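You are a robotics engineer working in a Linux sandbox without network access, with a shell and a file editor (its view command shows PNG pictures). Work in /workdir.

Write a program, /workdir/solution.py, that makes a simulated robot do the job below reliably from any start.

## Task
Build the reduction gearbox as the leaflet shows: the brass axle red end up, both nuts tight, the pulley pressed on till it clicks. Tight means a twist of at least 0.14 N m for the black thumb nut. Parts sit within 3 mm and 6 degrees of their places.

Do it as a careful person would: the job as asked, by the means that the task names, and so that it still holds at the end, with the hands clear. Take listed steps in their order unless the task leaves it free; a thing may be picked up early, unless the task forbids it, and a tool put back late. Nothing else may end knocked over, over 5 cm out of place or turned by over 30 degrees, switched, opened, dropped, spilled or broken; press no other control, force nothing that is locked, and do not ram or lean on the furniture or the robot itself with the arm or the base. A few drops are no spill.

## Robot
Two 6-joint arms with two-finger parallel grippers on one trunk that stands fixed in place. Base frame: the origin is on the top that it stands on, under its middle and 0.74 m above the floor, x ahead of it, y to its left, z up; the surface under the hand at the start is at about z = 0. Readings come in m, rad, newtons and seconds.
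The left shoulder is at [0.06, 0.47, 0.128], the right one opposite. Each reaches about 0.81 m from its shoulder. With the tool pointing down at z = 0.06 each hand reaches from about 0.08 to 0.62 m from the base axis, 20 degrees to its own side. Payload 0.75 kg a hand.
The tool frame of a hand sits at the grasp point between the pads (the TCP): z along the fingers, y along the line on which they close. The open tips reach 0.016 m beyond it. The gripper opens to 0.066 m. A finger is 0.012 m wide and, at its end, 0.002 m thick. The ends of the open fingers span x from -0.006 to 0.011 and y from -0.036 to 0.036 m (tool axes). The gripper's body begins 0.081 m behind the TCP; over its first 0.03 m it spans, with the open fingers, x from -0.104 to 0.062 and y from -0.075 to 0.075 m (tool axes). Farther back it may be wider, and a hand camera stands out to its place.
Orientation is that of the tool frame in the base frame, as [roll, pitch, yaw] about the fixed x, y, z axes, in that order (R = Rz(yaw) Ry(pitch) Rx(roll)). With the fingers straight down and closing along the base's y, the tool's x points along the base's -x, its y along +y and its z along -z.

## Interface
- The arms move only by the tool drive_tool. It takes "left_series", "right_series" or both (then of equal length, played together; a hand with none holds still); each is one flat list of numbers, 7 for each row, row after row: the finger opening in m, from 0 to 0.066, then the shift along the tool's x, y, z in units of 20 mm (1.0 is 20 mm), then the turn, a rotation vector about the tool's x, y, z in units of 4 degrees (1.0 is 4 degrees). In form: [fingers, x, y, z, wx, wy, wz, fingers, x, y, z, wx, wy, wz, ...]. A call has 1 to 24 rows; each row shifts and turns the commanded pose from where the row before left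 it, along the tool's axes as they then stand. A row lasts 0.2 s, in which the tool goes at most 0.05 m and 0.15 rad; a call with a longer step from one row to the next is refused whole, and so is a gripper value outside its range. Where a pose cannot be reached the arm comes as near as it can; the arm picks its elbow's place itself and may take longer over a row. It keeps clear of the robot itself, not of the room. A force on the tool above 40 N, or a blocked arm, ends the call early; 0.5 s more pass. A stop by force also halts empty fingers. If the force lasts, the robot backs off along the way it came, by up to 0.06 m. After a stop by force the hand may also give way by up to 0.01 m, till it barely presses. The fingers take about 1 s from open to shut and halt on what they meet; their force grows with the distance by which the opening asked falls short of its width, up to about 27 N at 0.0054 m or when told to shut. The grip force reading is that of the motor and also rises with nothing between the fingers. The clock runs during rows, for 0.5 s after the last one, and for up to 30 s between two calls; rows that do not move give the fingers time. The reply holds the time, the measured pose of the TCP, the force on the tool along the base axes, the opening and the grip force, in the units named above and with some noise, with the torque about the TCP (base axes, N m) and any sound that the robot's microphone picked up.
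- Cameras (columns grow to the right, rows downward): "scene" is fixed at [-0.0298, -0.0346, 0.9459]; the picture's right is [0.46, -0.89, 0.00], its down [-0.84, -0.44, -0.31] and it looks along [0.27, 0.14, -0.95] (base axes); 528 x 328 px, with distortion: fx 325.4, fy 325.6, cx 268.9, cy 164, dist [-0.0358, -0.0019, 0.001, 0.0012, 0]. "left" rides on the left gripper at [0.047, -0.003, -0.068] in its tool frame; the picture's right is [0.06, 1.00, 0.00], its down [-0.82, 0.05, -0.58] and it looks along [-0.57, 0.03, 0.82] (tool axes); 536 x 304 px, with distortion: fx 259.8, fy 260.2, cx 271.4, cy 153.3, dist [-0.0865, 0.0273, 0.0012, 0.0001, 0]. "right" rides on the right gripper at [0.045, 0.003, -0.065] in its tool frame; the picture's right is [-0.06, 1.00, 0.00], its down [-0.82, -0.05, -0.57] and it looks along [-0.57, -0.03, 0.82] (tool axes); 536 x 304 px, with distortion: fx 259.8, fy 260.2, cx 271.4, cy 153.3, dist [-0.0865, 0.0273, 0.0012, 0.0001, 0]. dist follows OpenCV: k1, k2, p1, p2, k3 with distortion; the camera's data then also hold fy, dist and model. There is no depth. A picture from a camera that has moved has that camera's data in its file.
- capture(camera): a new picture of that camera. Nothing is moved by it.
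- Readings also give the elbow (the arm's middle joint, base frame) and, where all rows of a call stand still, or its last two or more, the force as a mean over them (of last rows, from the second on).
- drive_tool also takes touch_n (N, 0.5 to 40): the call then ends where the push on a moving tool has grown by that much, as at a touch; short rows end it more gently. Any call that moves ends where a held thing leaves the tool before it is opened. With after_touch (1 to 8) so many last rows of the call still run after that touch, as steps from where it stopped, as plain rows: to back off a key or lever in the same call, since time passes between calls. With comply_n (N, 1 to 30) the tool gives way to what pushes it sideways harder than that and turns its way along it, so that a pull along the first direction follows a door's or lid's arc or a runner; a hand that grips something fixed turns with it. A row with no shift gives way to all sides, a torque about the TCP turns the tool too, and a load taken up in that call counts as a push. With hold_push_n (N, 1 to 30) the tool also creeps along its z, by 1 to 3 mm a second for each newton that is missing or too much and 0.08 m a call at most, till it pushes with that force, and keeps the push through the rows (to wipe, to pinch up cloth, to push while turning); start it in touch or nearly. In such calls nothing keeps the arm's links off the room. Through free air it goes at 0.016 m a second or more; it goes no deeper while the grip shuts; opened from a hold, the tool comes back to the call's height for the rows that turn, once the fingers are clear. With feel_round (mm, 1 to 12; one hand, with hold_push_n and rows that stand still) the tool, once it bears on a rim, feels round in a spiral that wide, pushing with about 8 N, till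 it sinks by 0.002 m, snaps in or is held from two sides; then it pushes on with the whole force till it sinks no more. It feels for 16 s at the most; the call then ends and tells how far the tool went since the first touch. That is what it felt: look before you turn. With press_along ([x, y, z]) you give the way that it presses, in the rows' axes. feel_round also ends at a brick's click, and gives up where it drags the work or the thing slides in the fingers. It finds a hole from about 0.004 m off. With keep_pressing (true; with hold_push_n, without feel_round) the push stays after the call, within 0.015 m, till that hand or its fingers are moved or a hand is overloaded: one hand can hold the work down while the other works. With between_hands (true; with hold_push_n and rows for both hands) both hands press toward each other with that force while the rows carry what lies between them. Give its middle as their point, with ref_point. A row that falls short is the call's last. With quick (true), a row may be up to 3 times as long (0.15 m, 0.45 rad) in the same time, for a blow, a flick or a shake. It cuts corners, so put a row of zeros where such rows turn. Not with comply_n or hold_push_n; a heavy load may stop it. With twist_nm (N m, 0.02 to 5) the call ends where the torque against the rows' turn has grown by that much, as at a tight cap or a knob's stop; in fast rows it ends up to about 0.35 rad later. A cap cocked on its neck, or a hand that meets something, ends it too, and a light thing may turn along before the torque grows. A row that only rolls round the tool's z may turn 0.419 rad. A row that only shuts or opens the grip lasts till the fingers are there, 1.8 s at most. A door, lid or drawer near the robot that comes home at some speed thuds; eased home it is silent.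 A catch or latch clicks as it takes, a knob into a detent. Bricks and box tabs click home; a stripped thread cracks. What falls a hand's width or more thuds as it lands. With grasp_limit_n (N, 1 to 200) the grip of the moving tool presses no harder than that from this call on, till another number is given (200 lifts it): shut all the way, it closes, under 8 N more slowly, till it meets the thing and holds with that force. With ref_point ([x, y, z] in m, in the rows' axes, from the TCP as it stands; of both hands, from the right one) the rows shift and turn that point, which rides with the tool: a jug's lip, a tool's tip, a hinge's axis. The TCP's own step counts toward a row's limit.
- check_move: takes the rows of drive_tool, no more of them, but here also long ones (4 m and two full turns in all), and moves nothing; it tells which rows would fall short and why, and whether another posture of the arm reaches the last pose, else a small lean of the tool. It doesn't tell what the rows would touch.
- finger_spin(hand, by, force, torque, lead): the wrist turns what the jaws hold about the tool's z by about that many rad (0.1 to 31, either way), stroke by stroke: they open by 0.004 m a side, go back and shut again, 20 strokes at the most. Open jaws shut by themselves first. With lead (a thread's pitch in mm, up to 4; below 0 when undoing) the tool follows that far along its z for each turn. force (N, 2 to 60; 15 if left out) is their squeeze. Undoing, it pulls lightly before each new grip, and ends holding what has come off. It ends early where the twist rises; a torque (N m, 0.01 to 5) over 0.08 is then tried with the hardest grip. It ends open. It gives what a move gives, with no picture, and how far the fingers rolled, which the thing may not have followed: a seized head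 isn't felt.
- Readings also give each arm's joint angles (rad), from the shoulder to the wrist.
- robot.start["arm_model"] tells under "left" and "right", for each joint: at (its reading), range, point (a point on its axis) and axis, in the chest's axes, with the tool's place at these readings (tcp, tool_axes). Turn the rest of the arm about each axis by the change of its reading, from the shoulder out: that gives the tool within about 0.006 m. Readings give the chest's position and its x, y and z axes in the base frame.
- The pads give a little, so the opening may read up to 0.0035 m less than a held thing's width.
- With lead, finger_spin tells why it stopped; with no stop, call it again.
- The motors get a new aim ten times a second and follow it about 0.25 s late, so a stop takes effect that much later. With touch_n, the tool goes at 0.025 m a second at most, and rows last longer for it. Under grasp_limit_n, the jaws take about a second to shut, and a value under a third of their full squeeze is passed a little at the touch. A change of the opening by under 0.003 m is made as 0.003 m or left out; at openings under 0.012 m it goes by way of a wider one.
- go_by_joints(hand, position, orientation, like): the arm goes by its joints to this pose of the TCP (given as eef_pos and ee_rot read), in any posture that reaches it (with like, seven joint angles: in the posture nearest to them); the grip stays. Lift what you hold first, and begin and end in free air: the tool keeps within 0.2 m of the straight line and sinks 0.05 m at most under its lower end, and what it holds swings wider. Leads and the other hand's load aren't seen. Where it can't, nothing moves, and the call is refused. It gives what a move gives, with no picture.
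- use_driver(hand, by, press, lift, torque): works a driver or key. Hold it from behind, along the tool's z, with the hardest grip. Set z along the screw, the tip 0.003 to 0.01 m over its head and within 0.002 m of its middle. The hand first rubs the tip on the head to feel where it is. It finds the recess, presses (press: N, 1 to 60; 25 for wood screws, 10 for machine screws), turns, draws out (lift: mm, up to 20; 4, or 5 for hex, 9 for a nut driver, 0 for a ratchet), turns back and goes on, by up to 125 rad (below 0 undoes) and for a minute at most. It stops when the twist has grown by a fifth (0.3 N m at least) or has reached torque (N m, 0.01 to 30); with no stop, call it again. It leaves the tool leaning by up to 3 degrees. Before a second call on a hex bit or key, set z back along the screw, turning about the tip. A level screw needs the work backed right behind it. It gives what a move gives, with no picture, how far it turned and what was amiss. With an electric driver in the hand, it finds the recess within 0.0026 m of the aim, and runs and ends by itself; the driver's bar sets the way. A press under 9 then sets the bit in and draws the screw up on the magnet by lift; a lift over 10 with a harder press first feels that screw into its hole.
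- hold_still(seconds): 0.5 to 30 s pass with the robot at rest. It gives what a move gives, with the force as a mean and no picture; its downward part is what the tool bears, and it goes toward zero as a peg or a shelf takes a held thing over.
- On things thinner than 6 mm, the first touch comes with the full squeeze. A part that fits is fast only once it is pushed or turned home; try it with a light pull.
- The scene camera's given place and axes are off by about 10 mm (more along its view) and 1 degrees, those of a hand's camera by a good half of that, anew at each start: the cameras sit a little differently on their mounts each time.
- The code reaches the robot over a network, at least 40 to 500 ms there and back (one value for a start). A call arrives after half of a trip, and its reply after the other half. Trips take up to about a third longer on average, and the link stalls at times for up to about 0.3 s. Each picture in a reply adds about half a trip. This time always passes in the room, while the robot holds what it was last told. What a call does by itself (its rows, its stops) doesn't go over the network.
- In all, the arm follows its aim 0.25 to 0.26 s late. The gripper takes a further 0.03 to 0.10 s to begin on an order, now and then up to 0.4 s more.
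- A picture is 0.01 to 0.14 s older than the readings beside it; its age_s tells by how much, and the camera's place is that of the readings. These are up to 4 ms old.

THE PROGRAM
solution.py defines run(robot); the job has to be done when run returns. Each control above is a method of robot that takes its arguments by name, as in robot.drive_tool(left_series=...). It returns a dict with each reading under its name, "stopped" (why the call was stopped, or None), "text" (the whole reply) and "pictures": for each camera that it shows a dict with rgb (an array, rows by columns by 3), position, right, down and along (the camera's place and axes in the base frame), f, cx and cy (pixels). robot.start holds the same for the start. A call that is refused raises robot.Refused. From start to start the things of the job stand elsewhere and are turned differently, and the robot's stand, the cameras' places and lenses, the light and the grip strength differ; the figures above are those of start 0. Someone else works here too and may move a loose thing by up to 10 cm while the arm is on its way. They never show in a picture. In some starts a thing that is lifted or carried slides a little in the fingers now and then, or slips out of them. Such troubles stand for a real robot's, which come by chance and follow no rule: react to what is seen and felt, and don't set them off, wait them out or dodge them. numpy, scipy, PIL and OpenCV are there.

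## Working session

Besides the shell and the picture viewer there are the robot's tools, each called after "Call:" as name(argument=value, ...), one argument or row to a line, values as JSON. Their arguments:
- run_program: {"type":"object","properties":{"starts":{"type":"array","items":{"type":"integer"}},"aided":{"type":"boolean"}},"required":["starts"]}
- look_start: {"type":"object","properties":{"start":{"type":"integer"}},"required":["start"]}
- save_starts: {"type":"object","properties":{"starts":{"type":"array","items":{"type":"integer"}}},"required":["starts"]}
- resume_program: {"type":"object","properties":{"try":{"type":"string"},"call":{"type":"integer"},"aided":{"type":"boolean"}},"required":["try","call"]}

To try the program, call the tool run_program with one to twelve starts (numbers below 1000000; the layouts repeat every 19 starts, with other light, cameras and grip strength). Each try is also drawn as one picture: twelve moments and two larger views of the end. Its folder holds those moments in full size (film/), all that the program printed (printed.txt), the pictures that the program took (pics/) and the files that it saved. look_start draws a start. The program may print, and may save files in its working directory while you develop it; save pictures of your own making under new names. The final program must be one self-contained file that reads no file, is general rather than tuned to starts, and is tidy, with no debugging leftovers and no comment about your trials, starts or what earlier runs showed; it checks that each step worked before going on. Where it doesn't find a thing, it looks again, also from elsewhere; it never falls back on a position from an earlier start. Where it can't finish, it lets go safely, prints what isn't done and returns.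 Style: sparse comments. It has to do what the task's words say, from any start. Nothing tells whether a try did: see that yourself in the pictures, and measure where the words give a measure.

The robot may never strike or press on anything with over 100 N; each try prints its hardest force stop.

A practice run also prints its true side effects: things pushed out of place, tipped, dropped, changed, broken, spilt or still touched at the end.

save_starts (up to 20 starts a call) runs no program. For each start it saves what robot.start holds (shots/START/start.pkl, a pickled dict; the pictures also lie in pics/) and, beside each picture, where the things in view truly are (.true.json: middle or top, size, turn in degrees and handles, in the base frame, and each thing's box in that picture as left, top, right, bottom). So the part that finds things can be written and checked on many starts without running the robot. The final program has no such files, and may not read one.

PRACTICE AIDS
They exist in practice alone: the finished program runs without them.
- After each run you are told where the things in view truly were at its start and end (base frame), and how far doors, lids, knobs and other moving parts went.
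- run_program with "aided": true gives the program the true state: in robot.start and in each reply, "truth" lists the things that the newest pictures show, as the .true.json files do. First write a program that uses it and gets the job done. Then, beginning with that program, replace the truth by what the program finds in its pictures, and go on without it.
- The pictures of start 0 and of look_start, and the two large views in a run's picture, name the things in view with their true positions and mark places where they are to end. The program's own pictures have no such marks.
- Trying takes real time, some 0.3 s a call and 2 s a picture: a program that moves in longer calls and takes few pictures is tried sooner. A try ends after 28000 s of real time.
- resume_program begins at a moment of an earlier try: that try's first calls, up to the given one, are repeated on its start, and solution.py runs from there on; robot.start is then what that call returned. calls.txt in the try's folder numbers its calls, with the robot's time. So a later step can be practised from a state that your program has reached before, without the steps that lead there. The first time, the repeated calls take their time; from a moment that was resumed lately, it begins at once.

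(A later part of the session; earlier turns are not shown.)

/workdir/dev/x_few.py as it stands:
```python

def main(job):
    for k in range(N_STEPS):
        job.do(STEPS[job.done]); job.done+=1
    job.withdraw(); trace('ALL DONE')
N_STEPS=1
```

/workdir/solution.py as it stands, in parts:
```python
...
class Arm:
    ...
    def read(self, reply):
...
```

View /tmp/m.png

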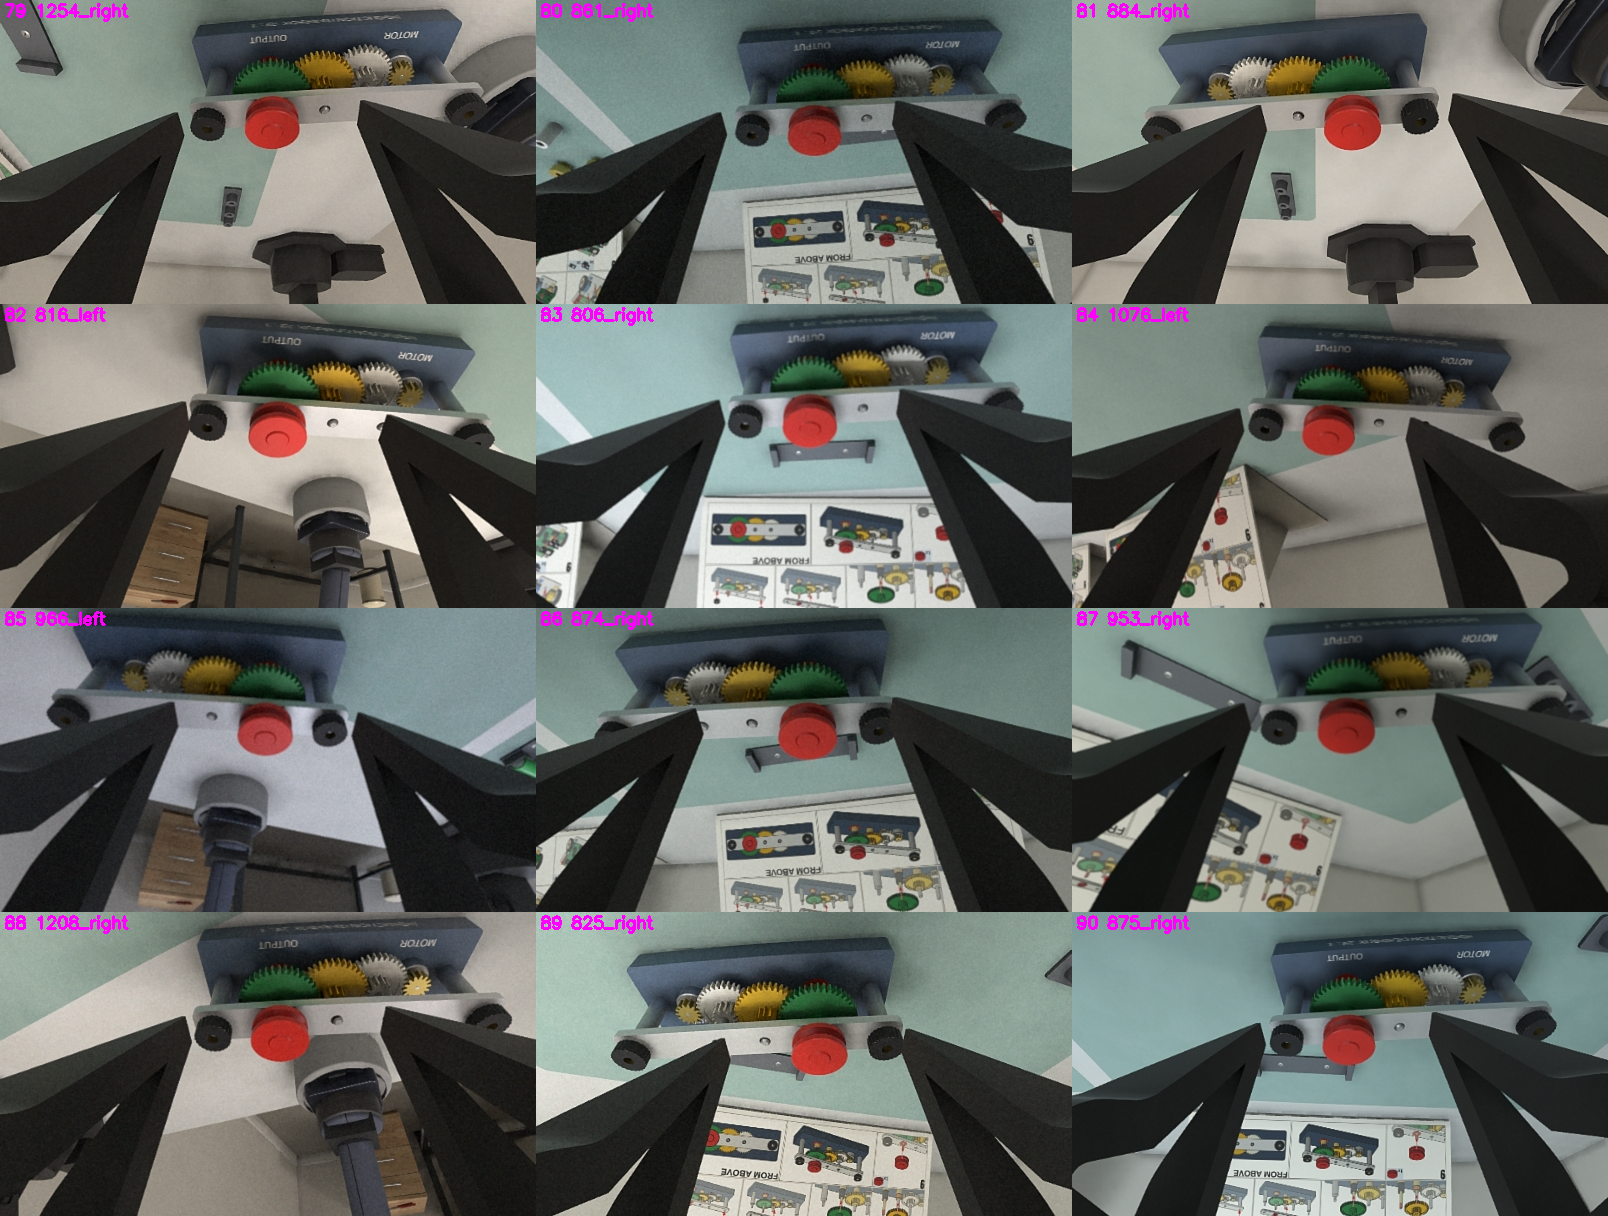

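```bash
cd /workdir && python3 - <<'EOF'
import glob,cv2,numpy as np
ims=[]
for s in range(79,91):
    fs=sorted(glob.glob(f'runs/059_start{s}/pics/*.png'),key=lambda f:int(f.split('/')[-1].split('_')[0]))
    best=(0,None,None)
    for f in fs[len(fs)//5:len(fs)*3//4]:
        im=cv2.imread(f)
        if im.shape[1]!=536: continue
        h=cv2.cvtColor(im,cv2.COLOR_BGR2HSV)
        blue=((h[...,0]>98)&(h[...,0]<122)&(h[...,1]>60)&(h[...,2]>45)).astype(np.uint8)
        n,l,st,_=cv2.connectedComponentsWithStats(cv2.morphologyEx(blue,cv2.MORPH_CLOSE,np.ones((15,15))))
        if n<2: continue
        k=1+st[1:,4].argmax()
        if st[k,4]<7000: continue
        hull=np.zeros_like(blue); cv2.fillConvexPoly(hull,cv2.convexHull(cv2.findNonZero((l==k).astype(np.uint8))),1)
        hull=cv2.dilate(hull,np.ones((21,21)))
        orange=((h[...,0]>6)&(h[...,0]<17)&(h[...,1]>170)&(h[...,2]>110)&(hull>0)).sum()
        white=((h[...,1]<35)&(h[...,2]>150)&(cv2.erode(hull,np.ones((31,31)))>0)).sum()
        score=min(orange,150)*(st[k,4]**.5)*(1+(white>500))*(orange<900)
        if score>best[0]: best=score,f,st[k]
    _,f,b=best; im=cv2.imread(f); cx=int(np.clip(b[0]+b[2]/2,160,376)); y=int(np.clip(b[1]+b[3]/2-80,0,114))
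    im=cv2.resize(im[y:y+190,cx-160:cx+160],None,fx=1.25,fy=1.25,interpolation=cv2.INTER_CUBIC)
    cv2.putText(im,f'{s} '+f.split('/')[-1][:-4],(4,16),0,0.5,(255,0,255),2); ims.append(im)
cv2.imwrite('/tmp/m.png',np.vstack([np.hstack(ims[i:i+4]) for i in range(0,12,4)]))
EOF
```

```text
(no output)
```

View /tmp/m.png

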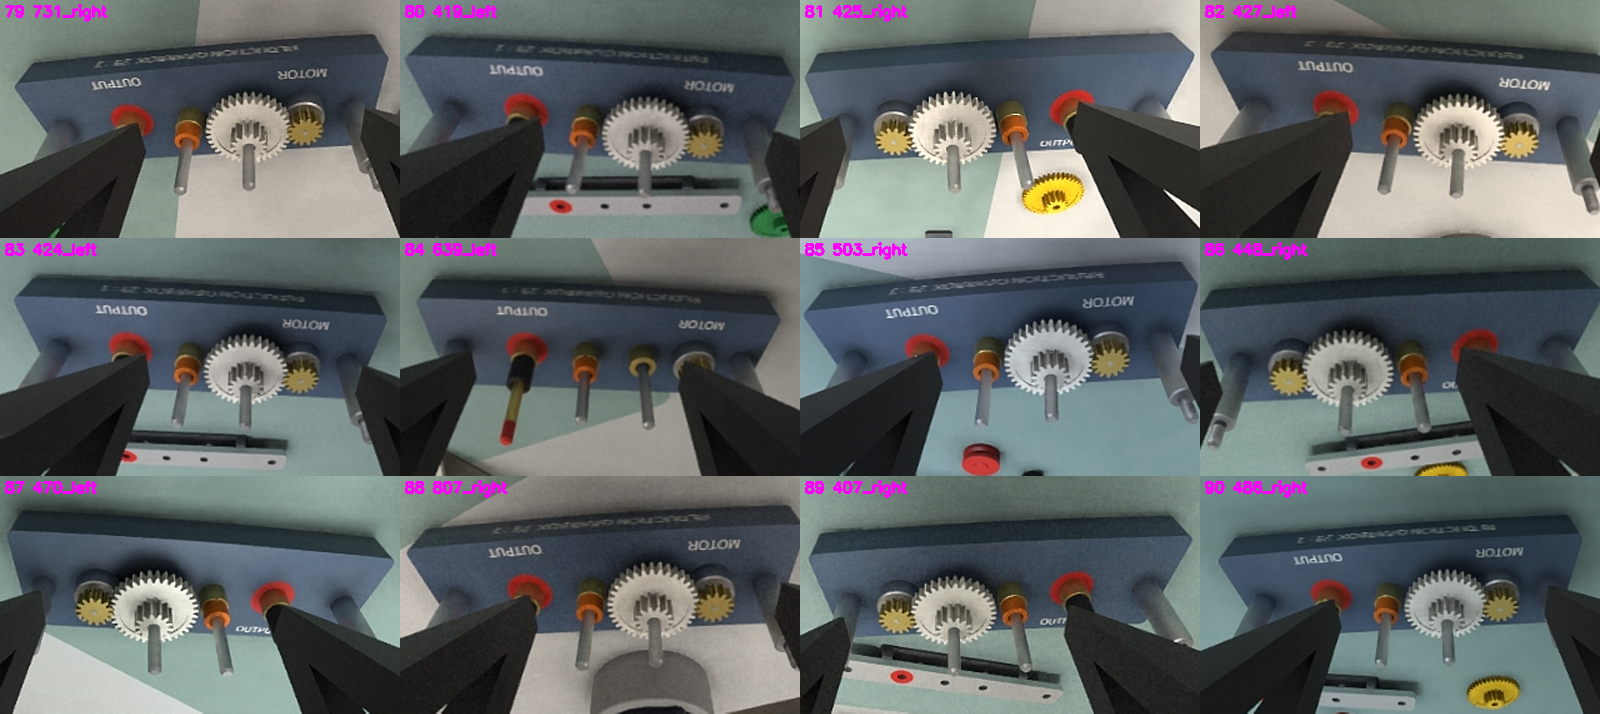

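```bash
cd /workdir && python3 - <<'EOF'
import glob,cv2,numpy as np
ims=[]
for s,n in zip(range(79,91),(731,419,425,427,424,639,503,448,470,807,407,486)):
    fs=sorted(glob.glob(f'runs/059_start{s}/pics/*.png'),key=lambda f:int(f.split('/')[-1].split('_')[0]))
    i=[int(f.split('/')[-1].split('_')[0]) for f in fs].index(n)
    f=fs[i-9*(s!=84)]; im=cv2.imread(f)[:210,108:428]
    im=cv2.resize(im,None,fx=1.1,fy=1.1,interpolation=cv2.INTER_CUBIC)
    cv2.putText(im,f'{s} '+f.split('/')[-1][:-4],(4,16),0,0.5,(255,0,255),2); ims.append(im)
cv2.imwrite('/tmp/m.png',np.vstack([np.hstack(ims[i:i+4]) for i in range(0,12,4)]))
EOF
```

```text
(no output)
```

View /tmp/m.png

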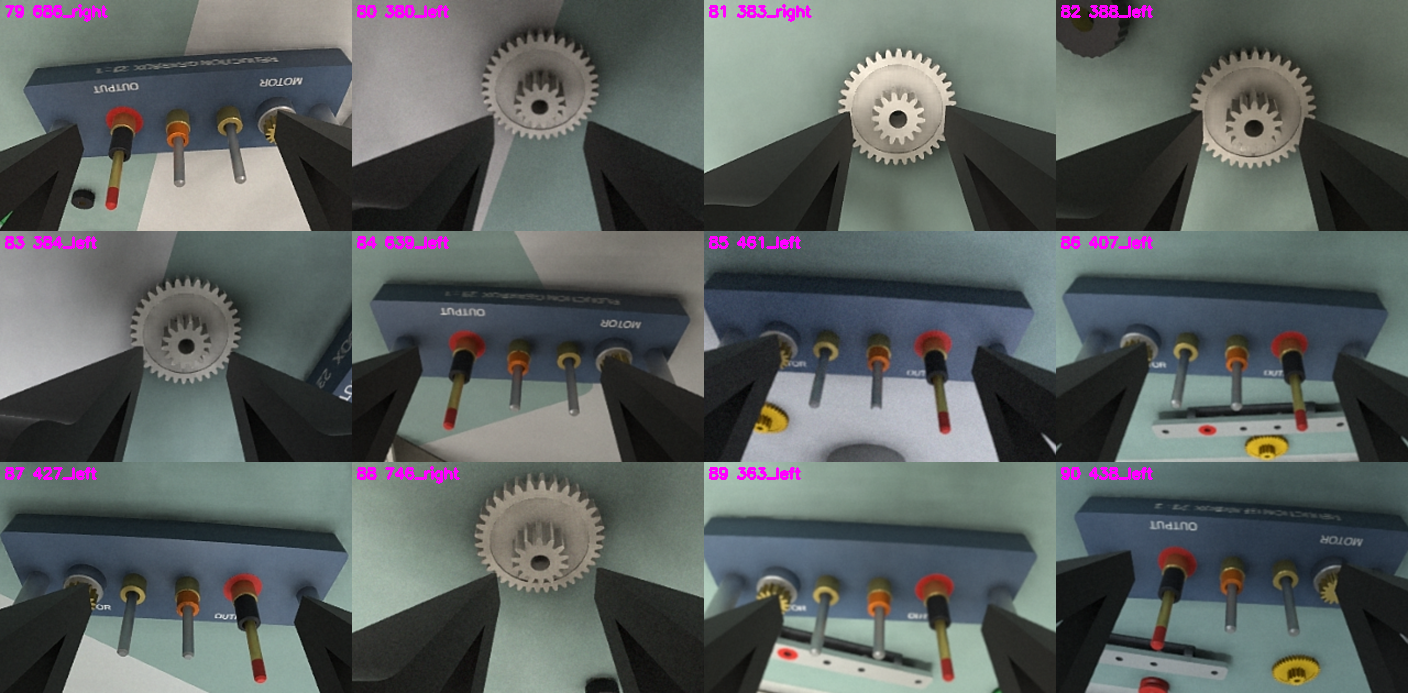

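```bash
cd /workdir && python3 - <<'EOF'
import glob,cv2,numpy as np
ims=[]
for s,n in ((80,380),(81,383),(82,388),(83,384),(88,746)):
    fs=sorted(glob.glob(f'runs/059_start{s}/pics/*.png'),key=lambda f:int(f.split('/')[-1].split('_')[0]))
    i=[int(f.split('/')[-1].split('_')[0]) for f in fs].index(n)
    def blue(f):
        h=cv2.cvtColor(cv2.imread(f)[:210,108:428],cv2.COLOR_BGR2HSV); return ((h[...,0]>98)&(h[...,0]<122)&(h[...,1]>60)&(h[...,2]>45)).sum()
    f=max(fs[i-5:i],key=blue); im=cv2.imread(f)[:210,108:428].copy()
    cv2.putText(im,f'{s} '+f.split('/')[-1][:-4],(4,16),0,0.5,(255,0,255),2); ims.append(im)
rows=[np.hstack(ims)]
for s in (80,81):
    fs=sorted(glob.glob(f'runs/059_start{s}/pics/*.png'),key=lambda f:int(f.split('/')[-1].split('_')[0]))
    print(s,len(fs),[f.split('/')[-1][:-4].split('_')[0] for f in fs[-62:]])
cv2.imwrite('/tmp/m.png',rows[0])
EOF
for s in 80 81; do echo $s; grep -n go_by_joints runs/059_start$s/calls.txt | tail -16 | awk '{printf "%s ",$1}'; echo; done
```

```text
80 191 ['524', '527', '530', '532', '546', '551', '554', '556', '559', '563', '568', '570', '572', '587', '596', '602', '612', '619', '626', '631', '636', '647', '650', '661', '668', '679', '685', '688', '695', '698', '706', '708', '718', '720', '723', '725', '727', '730', '734', '736', '738', '753', '760', '766', '772', '778', '784', '789', '799', '802', '810', '812', '822', '824', '827', '829', '831', '834', '837', '839', '841', '861']
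81 196 ['557', '559', '563', '566', '570', '580', '584', '586', '590', '593', '598', '600', '602', '616', '623', '628', '634', '639', '645', '652', '662', '665', '673', '681', '684', '691', '694', '704', '707', '712', '714', '719', '722', '727', '729', '731', '745', '753', '759', '766', '772', '776', '782', '787', '794', '801', '807', '815', '824', '827', '834', '836', '848', '851', '854', '856', '859', '862', '866', '868', '870', '884']
80
1:1 3:3 596:596 608:608 625:625 643:643 653:653 664:664 744:744 754:754 765:765 809:809 
81
1:1 3:3 612:612 630:630 640:640 652:652 698:698 711:711 769:769 779:779 791:791 833:833 
```

View /tmp/m.png

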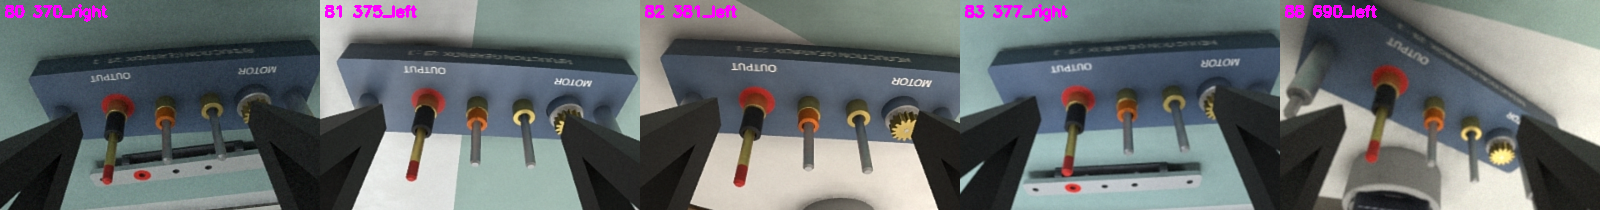

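```bash
cd /workdir && python3 - <<'EOF'
import glob,cv2,numpy as np
rows=[]
for s,ns in ((80,(626,631,636,647,650,661)),(80,(668,679,685,688,695,698)),(81,(645,652,662,665,673,681)),(81,(684,691,694,704,707,712))):
    ims=[]
    for n in ns:
        f=glob.glob(f'runs/059_start{s}/pics/{n}_*.png')[0]; im=cv2.imread(f)[20:230,140:400].copy()
        cv2.putText(im,f'{s} {n}',(4,16),0,0.5,(255,0,255),2); ims.append(im)
    rows.append(np.hstack(ims))
cv2.imwrite('/tmp/m.png',np.vstack(rows))
EOF
```

```text
(no output)
```

View /tmp/m.png

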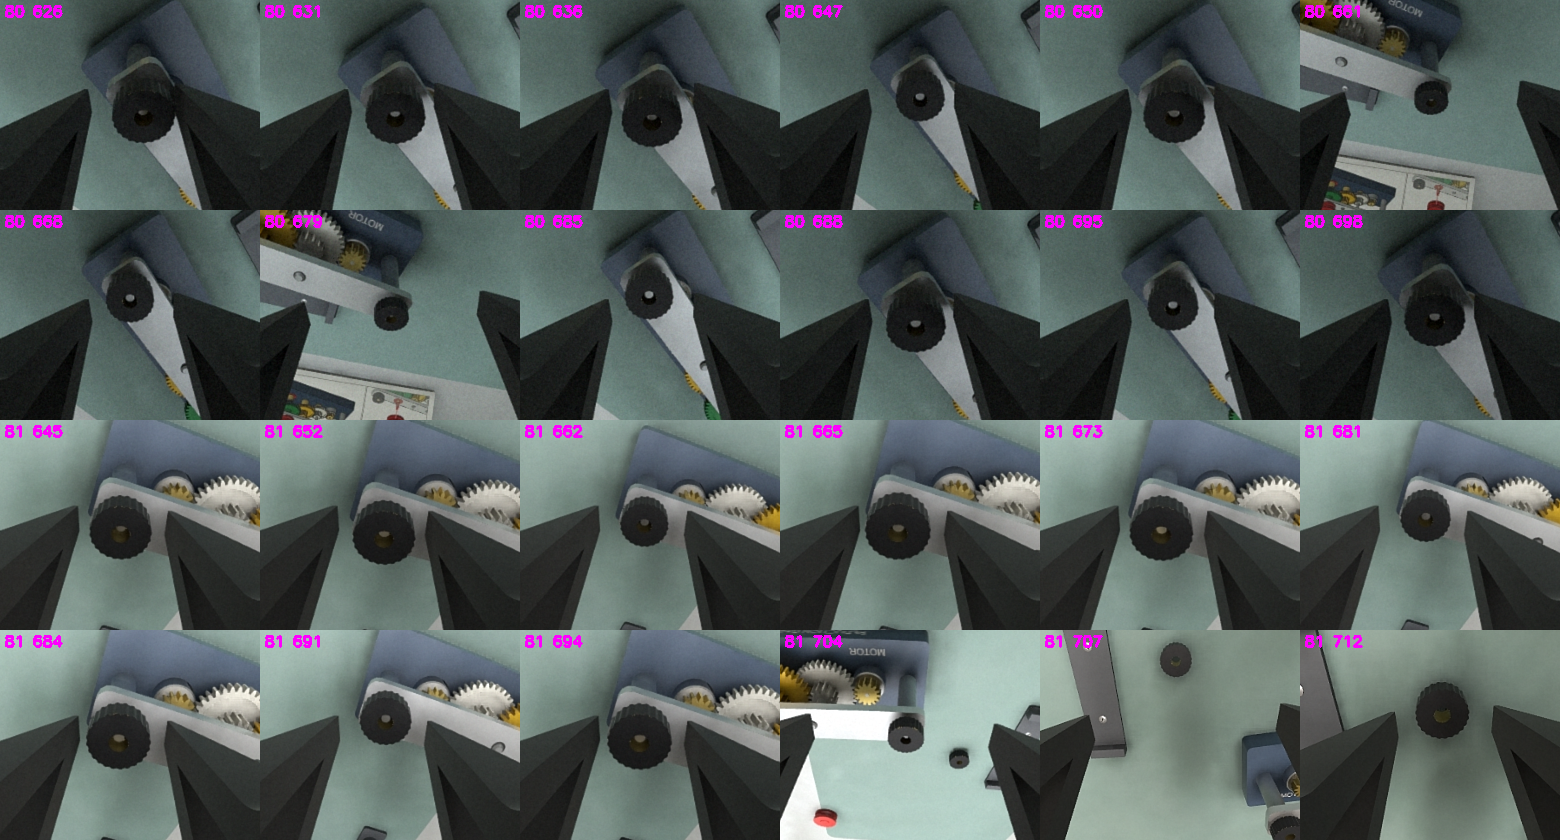

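```bash
cd /workdir && python3 - <<'EOF'
import glob,cv2,numpy as np
rows=[]
for s,ns in ((81,(731,745,753,759,766,772)),(81,(776,782,787,794,801,807))):
    ims=[]
    for n in ns:
        f=glob.glob(f'runs/059_start{s}/pics/{n}_*.png')[0]; im=cv2.imread(f)[20:230,140:400].copy()
        cv2.putText(im,f'{s} {n}',(4,16),0,0.5,(255,0,255),2); ims.append(im)
    rows.append(np.hstack(ims))
cv2.imwrite('/tmp/m.png',np.vstack(rows))
EOF
```

```text
(no output)
```

View /tmp/m.png

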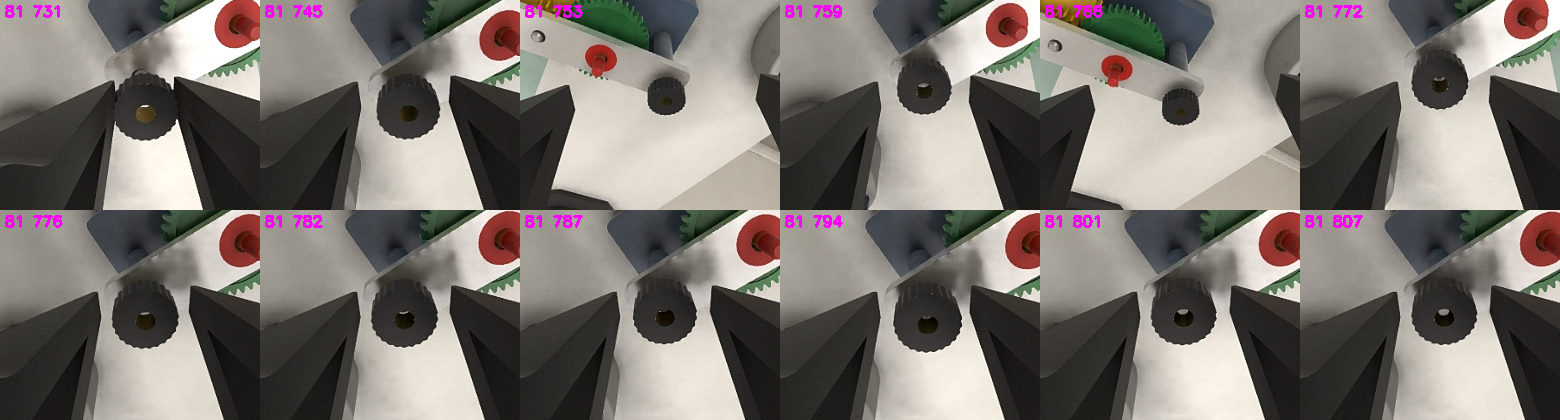

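```bash
cd /workdir && python3 - <<'EOF'
import ast,re,collections
src=open('solution.py').read(); t=ast.parse(src)
used=collections.Counter([n.id for n in ast.walk(t) if isinstance(n,ast.Name) and isinstance(n.ctx,ast.Load)]+[n.attr for n in ast.walk(t) if isinstance(n,ast.Attribute) and isinstance(n.ctx,ast.Load)])
defs=[n.name for n in ast.walk(t) if isinstance(n,(ast.FunctionDef,ast.ClassDef))]+[n.id for s in t.body if isinstance(s,ast.Assign) for n in ast.walk(s) if isinstance(n,ast.Name) and isinstance(n.ctx,ast.Store)]+[a.asname or a.name for n in t.body if isinstance(n,(ast.Import,ast.ImportFrom)) for a in n.names]+[n.attr for n in ast.walk(t) if isinstance(n,ast.Attribute) and isinstance(n.ctx,ast.Store)]
print('unused:',sorted({d for d in defs if not used[d] and not d.startswith('__')}))
print('comments:',[l.strip()[:70] for l in src.split('\n') if '#' in l and '-----' not in l])
print('prints:',[l.strip()[:80] for l in src.split('\n') if 'print(' in l])
import glob,cv2,numpy as np
rows=[]
for s,lo in ((79,0),(84,0)):
    fs=sorted(glob.glob(f'runs/059_start{s}/pics/*.png'),key=lambda f:int(f.split('/')[-1].split('_')[0]))
    print(s,[f.split('/')[-1].split('_')[0] for f in fs[30:100]])
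    print([l.split()[0] for l in open(f'runs/059_start{s}/calls.txt') if 'go_by' in l][:9])
EOF
```

```text
unused: ['run']
comments: ['# What tells an underside: a colour, a radius where it is and one wher', '# Lowest and highest hue, and least strength.', "# Corners of a finger in the tool's frame; y counts outward from its p", '# Survey poses round a shoulder: radius, degrees toward the other arm,']
prints: ["print(f'{step.kind}: {trouble}')", 'print(trouble)', "print('The gearbox is built.')", "print(f'Stopped, as {trouble}. Not fitted:', ', '.join(step.kind for step in STE"]
79 ['077', '080', '082', '085', '087', '149', '153', '155', '158', '161', '168', '172', '177', '181', '222', '225', '228', '230', '233', '245', '249', '253', '306', '309', '312', '314', '317', '329', '332', '335', '337', '339', '357', '428', '450', '454', '456', '458', '461', '465', '467', '469', '485', '489', '492', '494', '497', '500', '504', '507', '509', '525', '529', '532', '534', '536', '539', '544', '546', '548', '557', '573', '576', '579', '581', '583', '586', '589', '602', '605']
['1', '3', '146', '218', '558', '848', '1014', '1025', '1038']
84 ['077', '080', '082', '085', '087', '093', '096', '098', '102', '105', '111', '113', '116', '132', '136', '161', '167', '171', '175', '180', '185', '190', '194', '198', '201', '204', '206', '209', '214', '218', '222', '225', '228', '233', '239', '242', '245', '249', '253', '257', '259', '261', '265', '269', '273', '278', '281', '283', '285', '288', '293', '295', '298', '311', '314', '318', '320', '323', '330', '332', '336', '340', '344', '348', '351', '354', '357', '360', '365', '367']
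['1', '3', '139', '204', '289', '349', '849', '859', '870']
```

View /workdir/runs/059_start84/film.png

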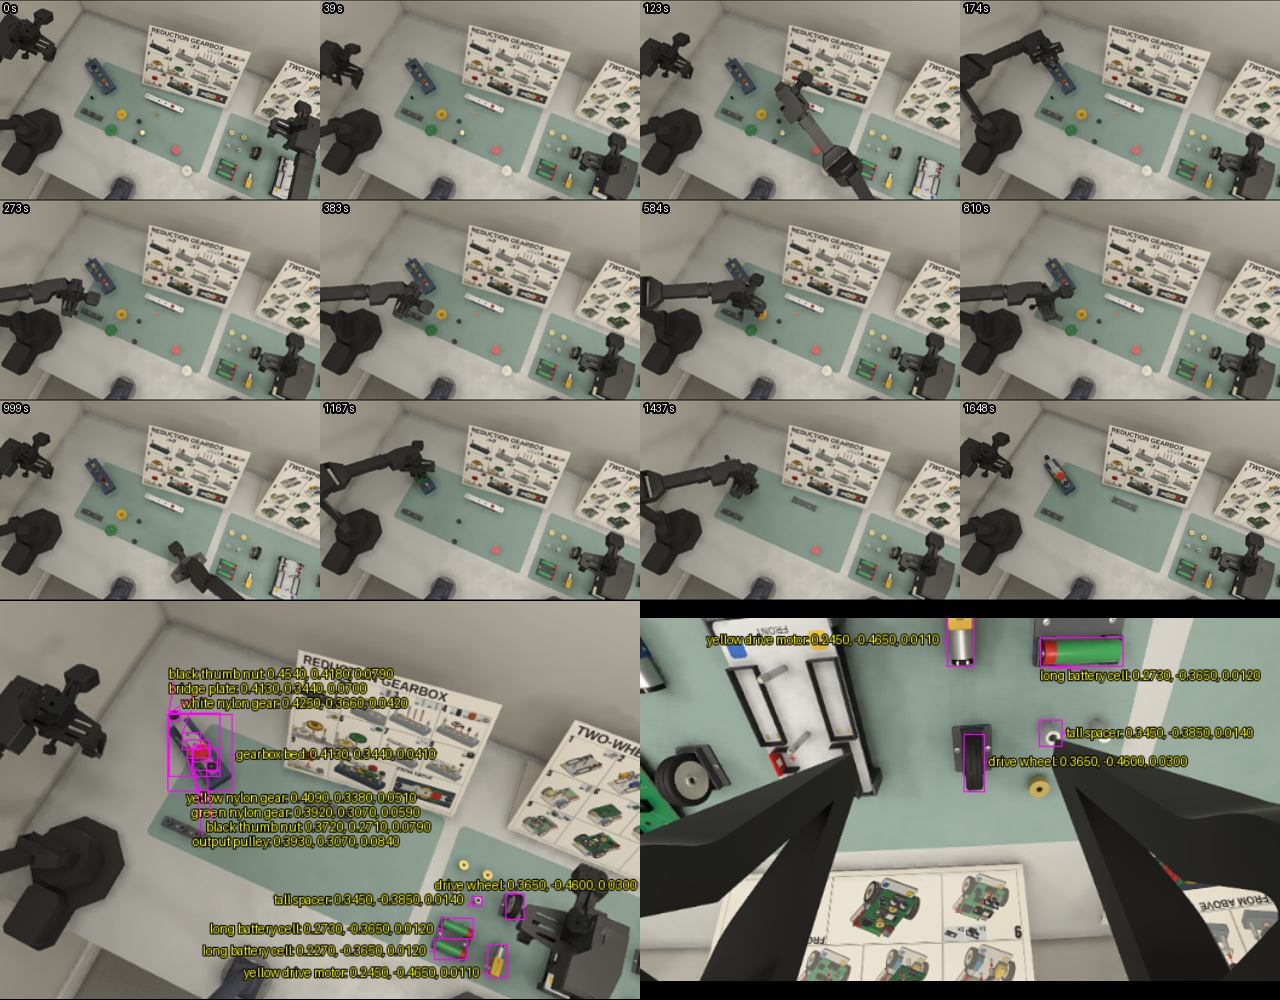

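```bash
cd /workdir && python3 - <<'EOF'
import glob,cv2,numpy as np
fs=sorted(glob.glob('runs/059_start84/pics/*.png'),key=lambda f:int(f.split('/')[-1].split('_')[0]))
num=lambda f:int(f.split('/')[-1].split('_')[0])
calls=[l.split() for l in open('runs/059_start84/calls.txt')]
caps=[int(c[0]) for c in calls if c[-1]=='capture']
print(len(fs),len(caps))
own=fs[len(fs)-len(caps):]
sel=[]
for g in (139,204,289,349):
    k=max(i for i,c in enumerate(caps) if c<g); sel+=own[k-2:k+2]
ims=[]
for f in sel:
    im=cv2.imread(f)[0:230,80:460].copy(); cv2.putText(im,f.split('/')[-1][:-4],(4,16),0,0.5,(255,0,255),2); ims.append(im)
cv2.imwrite('/tmp/m.png',np.vstack([np.hstack(ims[i:i+4]) for i in range(0,16,4)]))
EOF
```

```text
268 265
```

View /tmp/m.png

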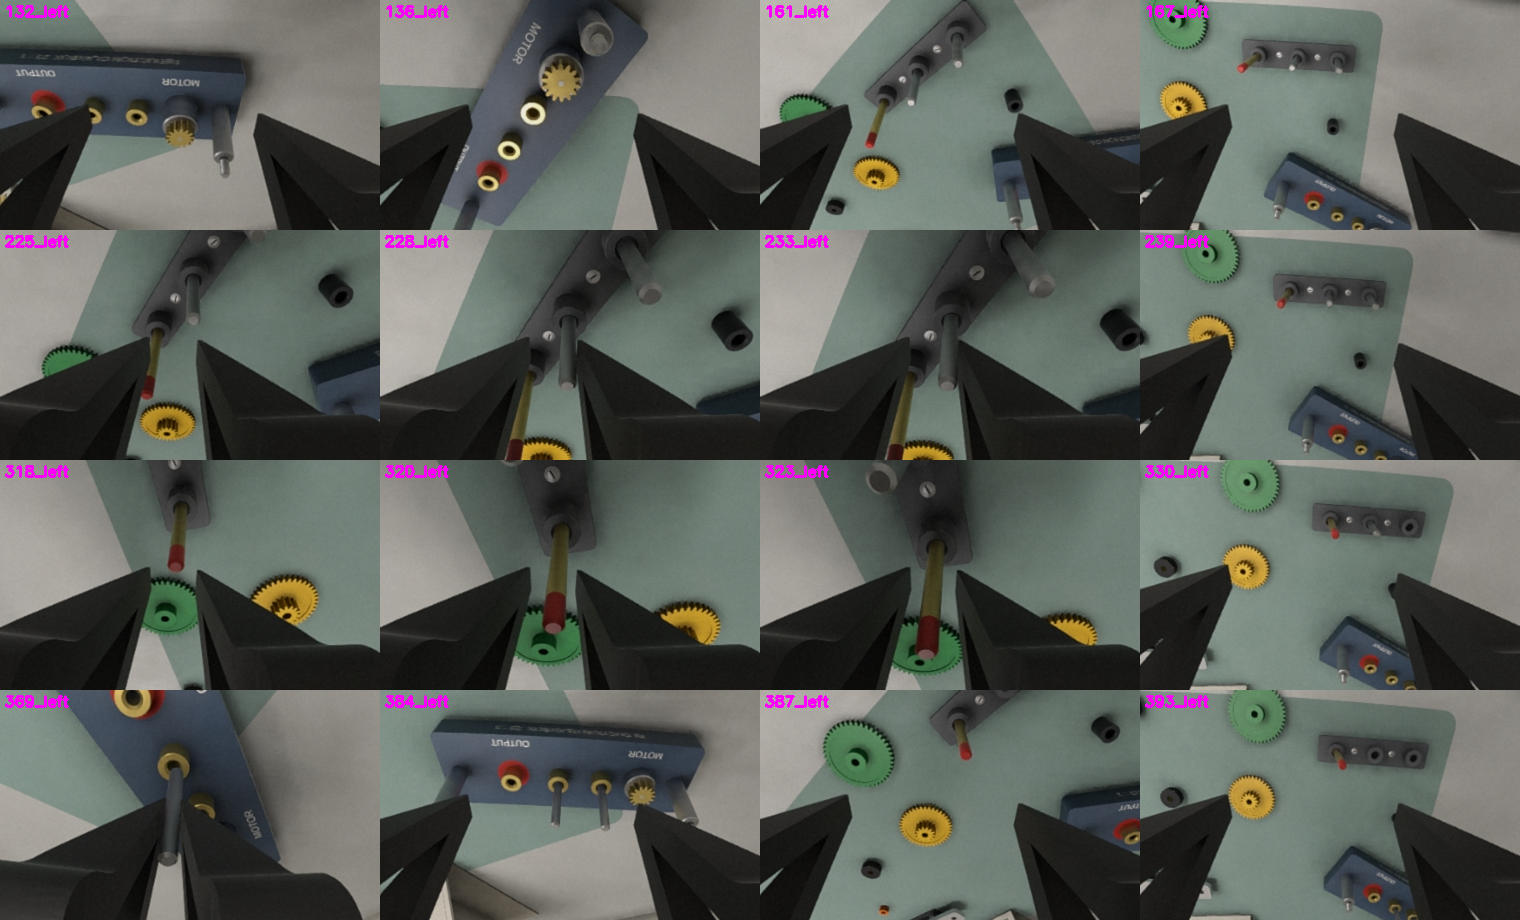

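```bash
cd /workdir && cat src/*.py dev/log.py dev/x_few.py > solution.py && echo -e "\nN_STEPS=4" >> solution.py && python -m py_compile solution.py && echo ok
```

```text
ok
```

Call:
run_program(
  starts=[84],
)

```text
start 84: the program ran to its end; ended at 368 s after 248 calls; force stops 0; side effects: none; picture: runs/060_start84/film.png
truly, at the start (base frame, m): gearbox bed middle [0.417, 0.343, 0.041], turned -120.0 degrees; pinion motor middle [0.245, 0.03, 0.018], turned -171.0 degrees; long output axle middle [0.23, 0.247, 0.037], turned -90.0 degrees; long collar middle [0.302, 0.324, 0.009], turned 174.0 degrees; white nylon gear middle [0.177, -0.211, 0.008], turned -10.0 degrees; yellow nylon gear middle [0.287, 0.159, 0.008], turned -160.0 degrees; green nylon gear middle [0.201, 0.17, 0.007], turned -26.0 degrees; bridge plate middle [0.415, 0.0, 0.015], turned -90.0 degrees; black thumb nut middle [0.198, 0.048, 0.006], turned 123.0 degrees; black thumb nut middle [0.289, 0.07, 0.006], turned -79.0 degrees; output pulley middle [0.237, -0.135, 0.007], turned 84.0 degrees; drive wheel middle [0.365, -0.46, 0.03], turned 90.0 degrees; brass thumb nut middle [0.41, -0.39, 0.008], turned -90.0 degrees; tall spacer middle [0.345, -0.385, 0.014], turned -90.0 degrees; brass thumb nut middle [0.41, -0.334, 0.008], turned -90.0 degrees; robot chassis middle [0.31, -0.61, 0.042], turned -90.0 degrees
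truly, at the end (base frame, m): gearbox bed middle [0.417, 0.343, 0.041], turned -120.0 degrees; pinion motor middle [0.445, 0.39, 0.024], turned -60.0 degrees; short steel axle middle [0.43, 0.364, 0.049], turned -77.0 degrees; short steel axle middle [0.414, 0.336, 0.049], turned -15.0 degrees; long output axle middle [0.396, 0.306, 0.055], turned -60.0 degrees; short collar middle [0.355, 0.01, 0.005], turned -60.0 degrees; long collar middle [0.302, 0.324, 0.009], turned 174.0 degrees; white nylon gear middle [0.177, -0.211, 0.008], turned -10.0 degrees; yellow nylon gear middle [0.287, 0.159, 0.008], turned -160.0 degrees; green nylon gear middle [0.201, 0.17, 0.007], turned -26.0 degrees; bridge plate middle [0.415, 0.0, 0.015], turned -90.0 degrees; black thumb nut middle [0.198, 0.048, 0.006], turned 123.0 degrees; black thumb nut middle [0.289, 0.07, 0.006], turned -79.0 degrees; output pulley middle [0.237, -0.135, 0.007], turned 84.0 degrees; drive wheel middle [0.365, -0.46, 0.03], turned 90.0 degrees; yellow drive motor middle [0.245, -0.465, 0.011], turned -90.0 degrees
```

```bash
cd /workdir && cp dev/solution_059.py solution.py; d=$(ls -d runs/06*_start84 | tail -1); echo $d; grep -E "found|calib|TROUBLE|sees .*axle|=== plan" $d/trace.txt | sed -E 's/Step\([^)]*\) //' | cut -c1-150 | head -48
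```

```text
runs/060_start84
[72] calib right [-1.1  0.5 -0.5  1.9  1.8  2.1 -0.   0.  -0.1 -0.2 -0.  -0. ] [-0.2  0.2 -0.5 -0.2  0.1  0. ]
[72] calib left [-1.8 -0.1 -0.2  4.3 -1.3 -0.2 -0.   0.   0.1  0.2  0.   0. ] [ 0.3 -0.  -0.5  0.2  0.1 -0. ]
[72]   found bed [420.5 342.2] 9
[72]   found bridge plate [415.2  -1.2] 9
[72]   found rack [232.5 285.6] 5
[72]   found green gear [202.  171.7] 4
[72]   found yellow gear [288.4 159.1] 4
[72]   found pulley [ 236.  -135.1] 6
[72]   found white gear [ 174.8 -211.6] 3
[72]   found thumb nut [289.9  70.6] 8
[72]   found thumb nut [198.3  49.2] 4
[72]   found short collar [354.8   8.9] 11
[72]   found long collar [304.7 324. ] 7
[72]   found motor [245.3  30.4] 7
[72]   found steel axle [232.8 323.6] 0
[72]   found steel axle [232.5 285.6] 0
[72]   found brass axle [232.2 247.6] 0
[72] === plan motor 2.72 left lean 0.00 [-1.1  0.6  1.5 -0.1  1.2 -0.1] False
[128] === plan steel axle 0.01 left lean 8.00 [-0.7 -0.3  2.6 -0.1  0.8  0.1] False
[132] sees steel axle 0.70 0.75 [-0.6  0.2 -0.  -0.1 -0.  -0. ] in tool [  8.5   2.4 126.6] true None
[135] sees steel axle 0.78 0.75 [-0.8  0.3  0.  -0.2 -0.1  0.1] in tool [12.8  0.7 79.8] true None
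[137] sees steel axle 0.74 0.78 [ 0.1  0.2  0.1 -0.1 -0.1  0.1] in tool [ 7.4  0.2 50.4] true None
[139] sees steel axle 0.79 0.78 [-0.2  0.1  0.2 -0.1 -0.1  0.1] in tool [ 7.4  0.1 45. ] true None
[168] === plan steel axle 0.03 left lean 8.00 [-0.8 -0.2  2.5 -0.1  0.8 -0. ] False
[171] sees steel axle 0.72 0.75 [-0.9  0.5  0.  -0.1 -0.1  0. ] in tool [ 10.2   1.1 126.6] true None
[174] sees steel axle 0.80 0.75 [-0.5 -0.1 -0.  -0.2 -0.1  0. ] in tool [14.1  1.2 80.5] true None
[176] sees steel axle 0.78 0.78 [-0.3  0.3  0.1 -0.  -0.1  0. ] in tool [ 8.1  0.8 48.8] true None
[179] sees steel axle 0.77 0.78 [ 0.3 -0.   0.2 -0.  -0.1  0.1] in tool [ 8.   1.  44.5] true None
[206] === plan brass axle 0.02 left lean 8.00 [-0.9 -0.1  2.4 -0.   0.8 -0.2] False
[209] sees brass axle 0.81 0.78 [-1.4  0.9 -0.1  0.2  0.2 -0.1] in tool [  8.    2.2 125.5] true None
[212] sees brass axle 0.82 0.78 [ 0.  -0.2  0.  -0.1 -0.1  0.1] in tool [14.9  0.5 91.8] true None
[214] sees brass axle 0.81 0.78 [-0.4  0.1  0.1 -0.  -0.1  0.1] in tool [10.7 -1.1 50.5] true None
[217] sees brass axle 0.81 0.78 [ 0.3  0.1  0.1 -0.  -0.   0. ] in tool [ 7.8  1.2 47.1] true None
```

```bash
cd /workdir && ls runs/059_start84/pics | grep png | head -42 | tr '\n' ' '; echo; cat runs/059_start84/pics/$(ls runs/059_start84/pics | grep json | sed -n 5p) | tr -d ' \n' | cut -c1-600; echo; grep -n "class View" -A32 src/c_vision.py | cut -c1-150
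```

```text
000_left.png 000_right.png 000_scene.png 007_right.png 010_right.png 012_right.png 014_right.png 017_right.png 019_right.png 021_right.png 024_right.png 026_right.png 028_right.png 031_right.png 035_left.png 037_left.png 040_left.png 042_left.png 044_left.png 047_left.png 049_left.png 051_left.png 054_left.png 056_left.png 058_left.png 062_left.png 064_left.png 067_left.png 071_left.png 073_left.png 077_right.png 080_right.png 082_right.png 085_right.png 087_right.png 093_left.png 096_left.png 098_left.png 1003_left.png 1013_left.png 1015_left.png 1022_left.png 
{"position":[0.2174,-0.3571,0.2816],"right":[-0.5283,0.8489,-0.0226],"down":[0.8387,0.5257,0.142],"along":[0.1324,0.0561,-0.9897],"f":259.8,"cx":271.4,"cy":153.3,"fy":260.2,"dist":[-0.0865,0.0273,0.0012,0.0001,0],"model":"radial","age_s":0.028}

66:class View:
67-    """A picture of a hand's camera."""
68-
69-    def __init__(self, picture, arm):
70-        self.arm, self.gap = arm, arm.gap
71-        self.q = arm.solve(camera_pose(picture) @ inv(arm.told_mount))
72-        self.focal = np.array([picture['f'], picture['fy']])
73-        self.centre = np.array([picture['cx'], picture['cy']])
74-        self.lens = picture['dist']
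75-        self.rgb = picture['rgb']
76-        self.size = np.array(self.rgb.shape[1::-1])
77-        self.prepare()
78-
79-    def prepare(self):
80-        """Takes up the arm's present calibration."""
81-        self.tool = self.arm.pose(self.q)
82-        self.camera = self.tool @ self.arm.mount
83-        self.eye = self.camera[:3, 3]
84-        self.free = np.ones(self.rgb.shape[:2], np.uint8)
85-        for side in (-1, 1):
86-            corners = apply(inv(self.arm.mount), finger_corners(self.gap, side))
87-            outline = np.vstack([segment(a, b, 2)[:, :3] for a, b in itertools.combinations(corners, 2)] + [corners])
88-            hull = cv2.convexHull(self.project(outline[outline[:, 2] > 3]).round().astype(np.int32))
89-            cv2.fillConvexPoly(self.free, hull, 0)
90-        self.free = cv2.erode(self.free, np.ones((5, 5), np.uint8), borderValue=0)
91-
92-    @property
93-    @lru_cache(2)
94-    def image(self):
95-        return cv2.GaussianBlur(self.rgb.astype(np.float32) / 255, (0, 0), 0.6)
96-
97-    @property
98-    @lru_cache(2)
```

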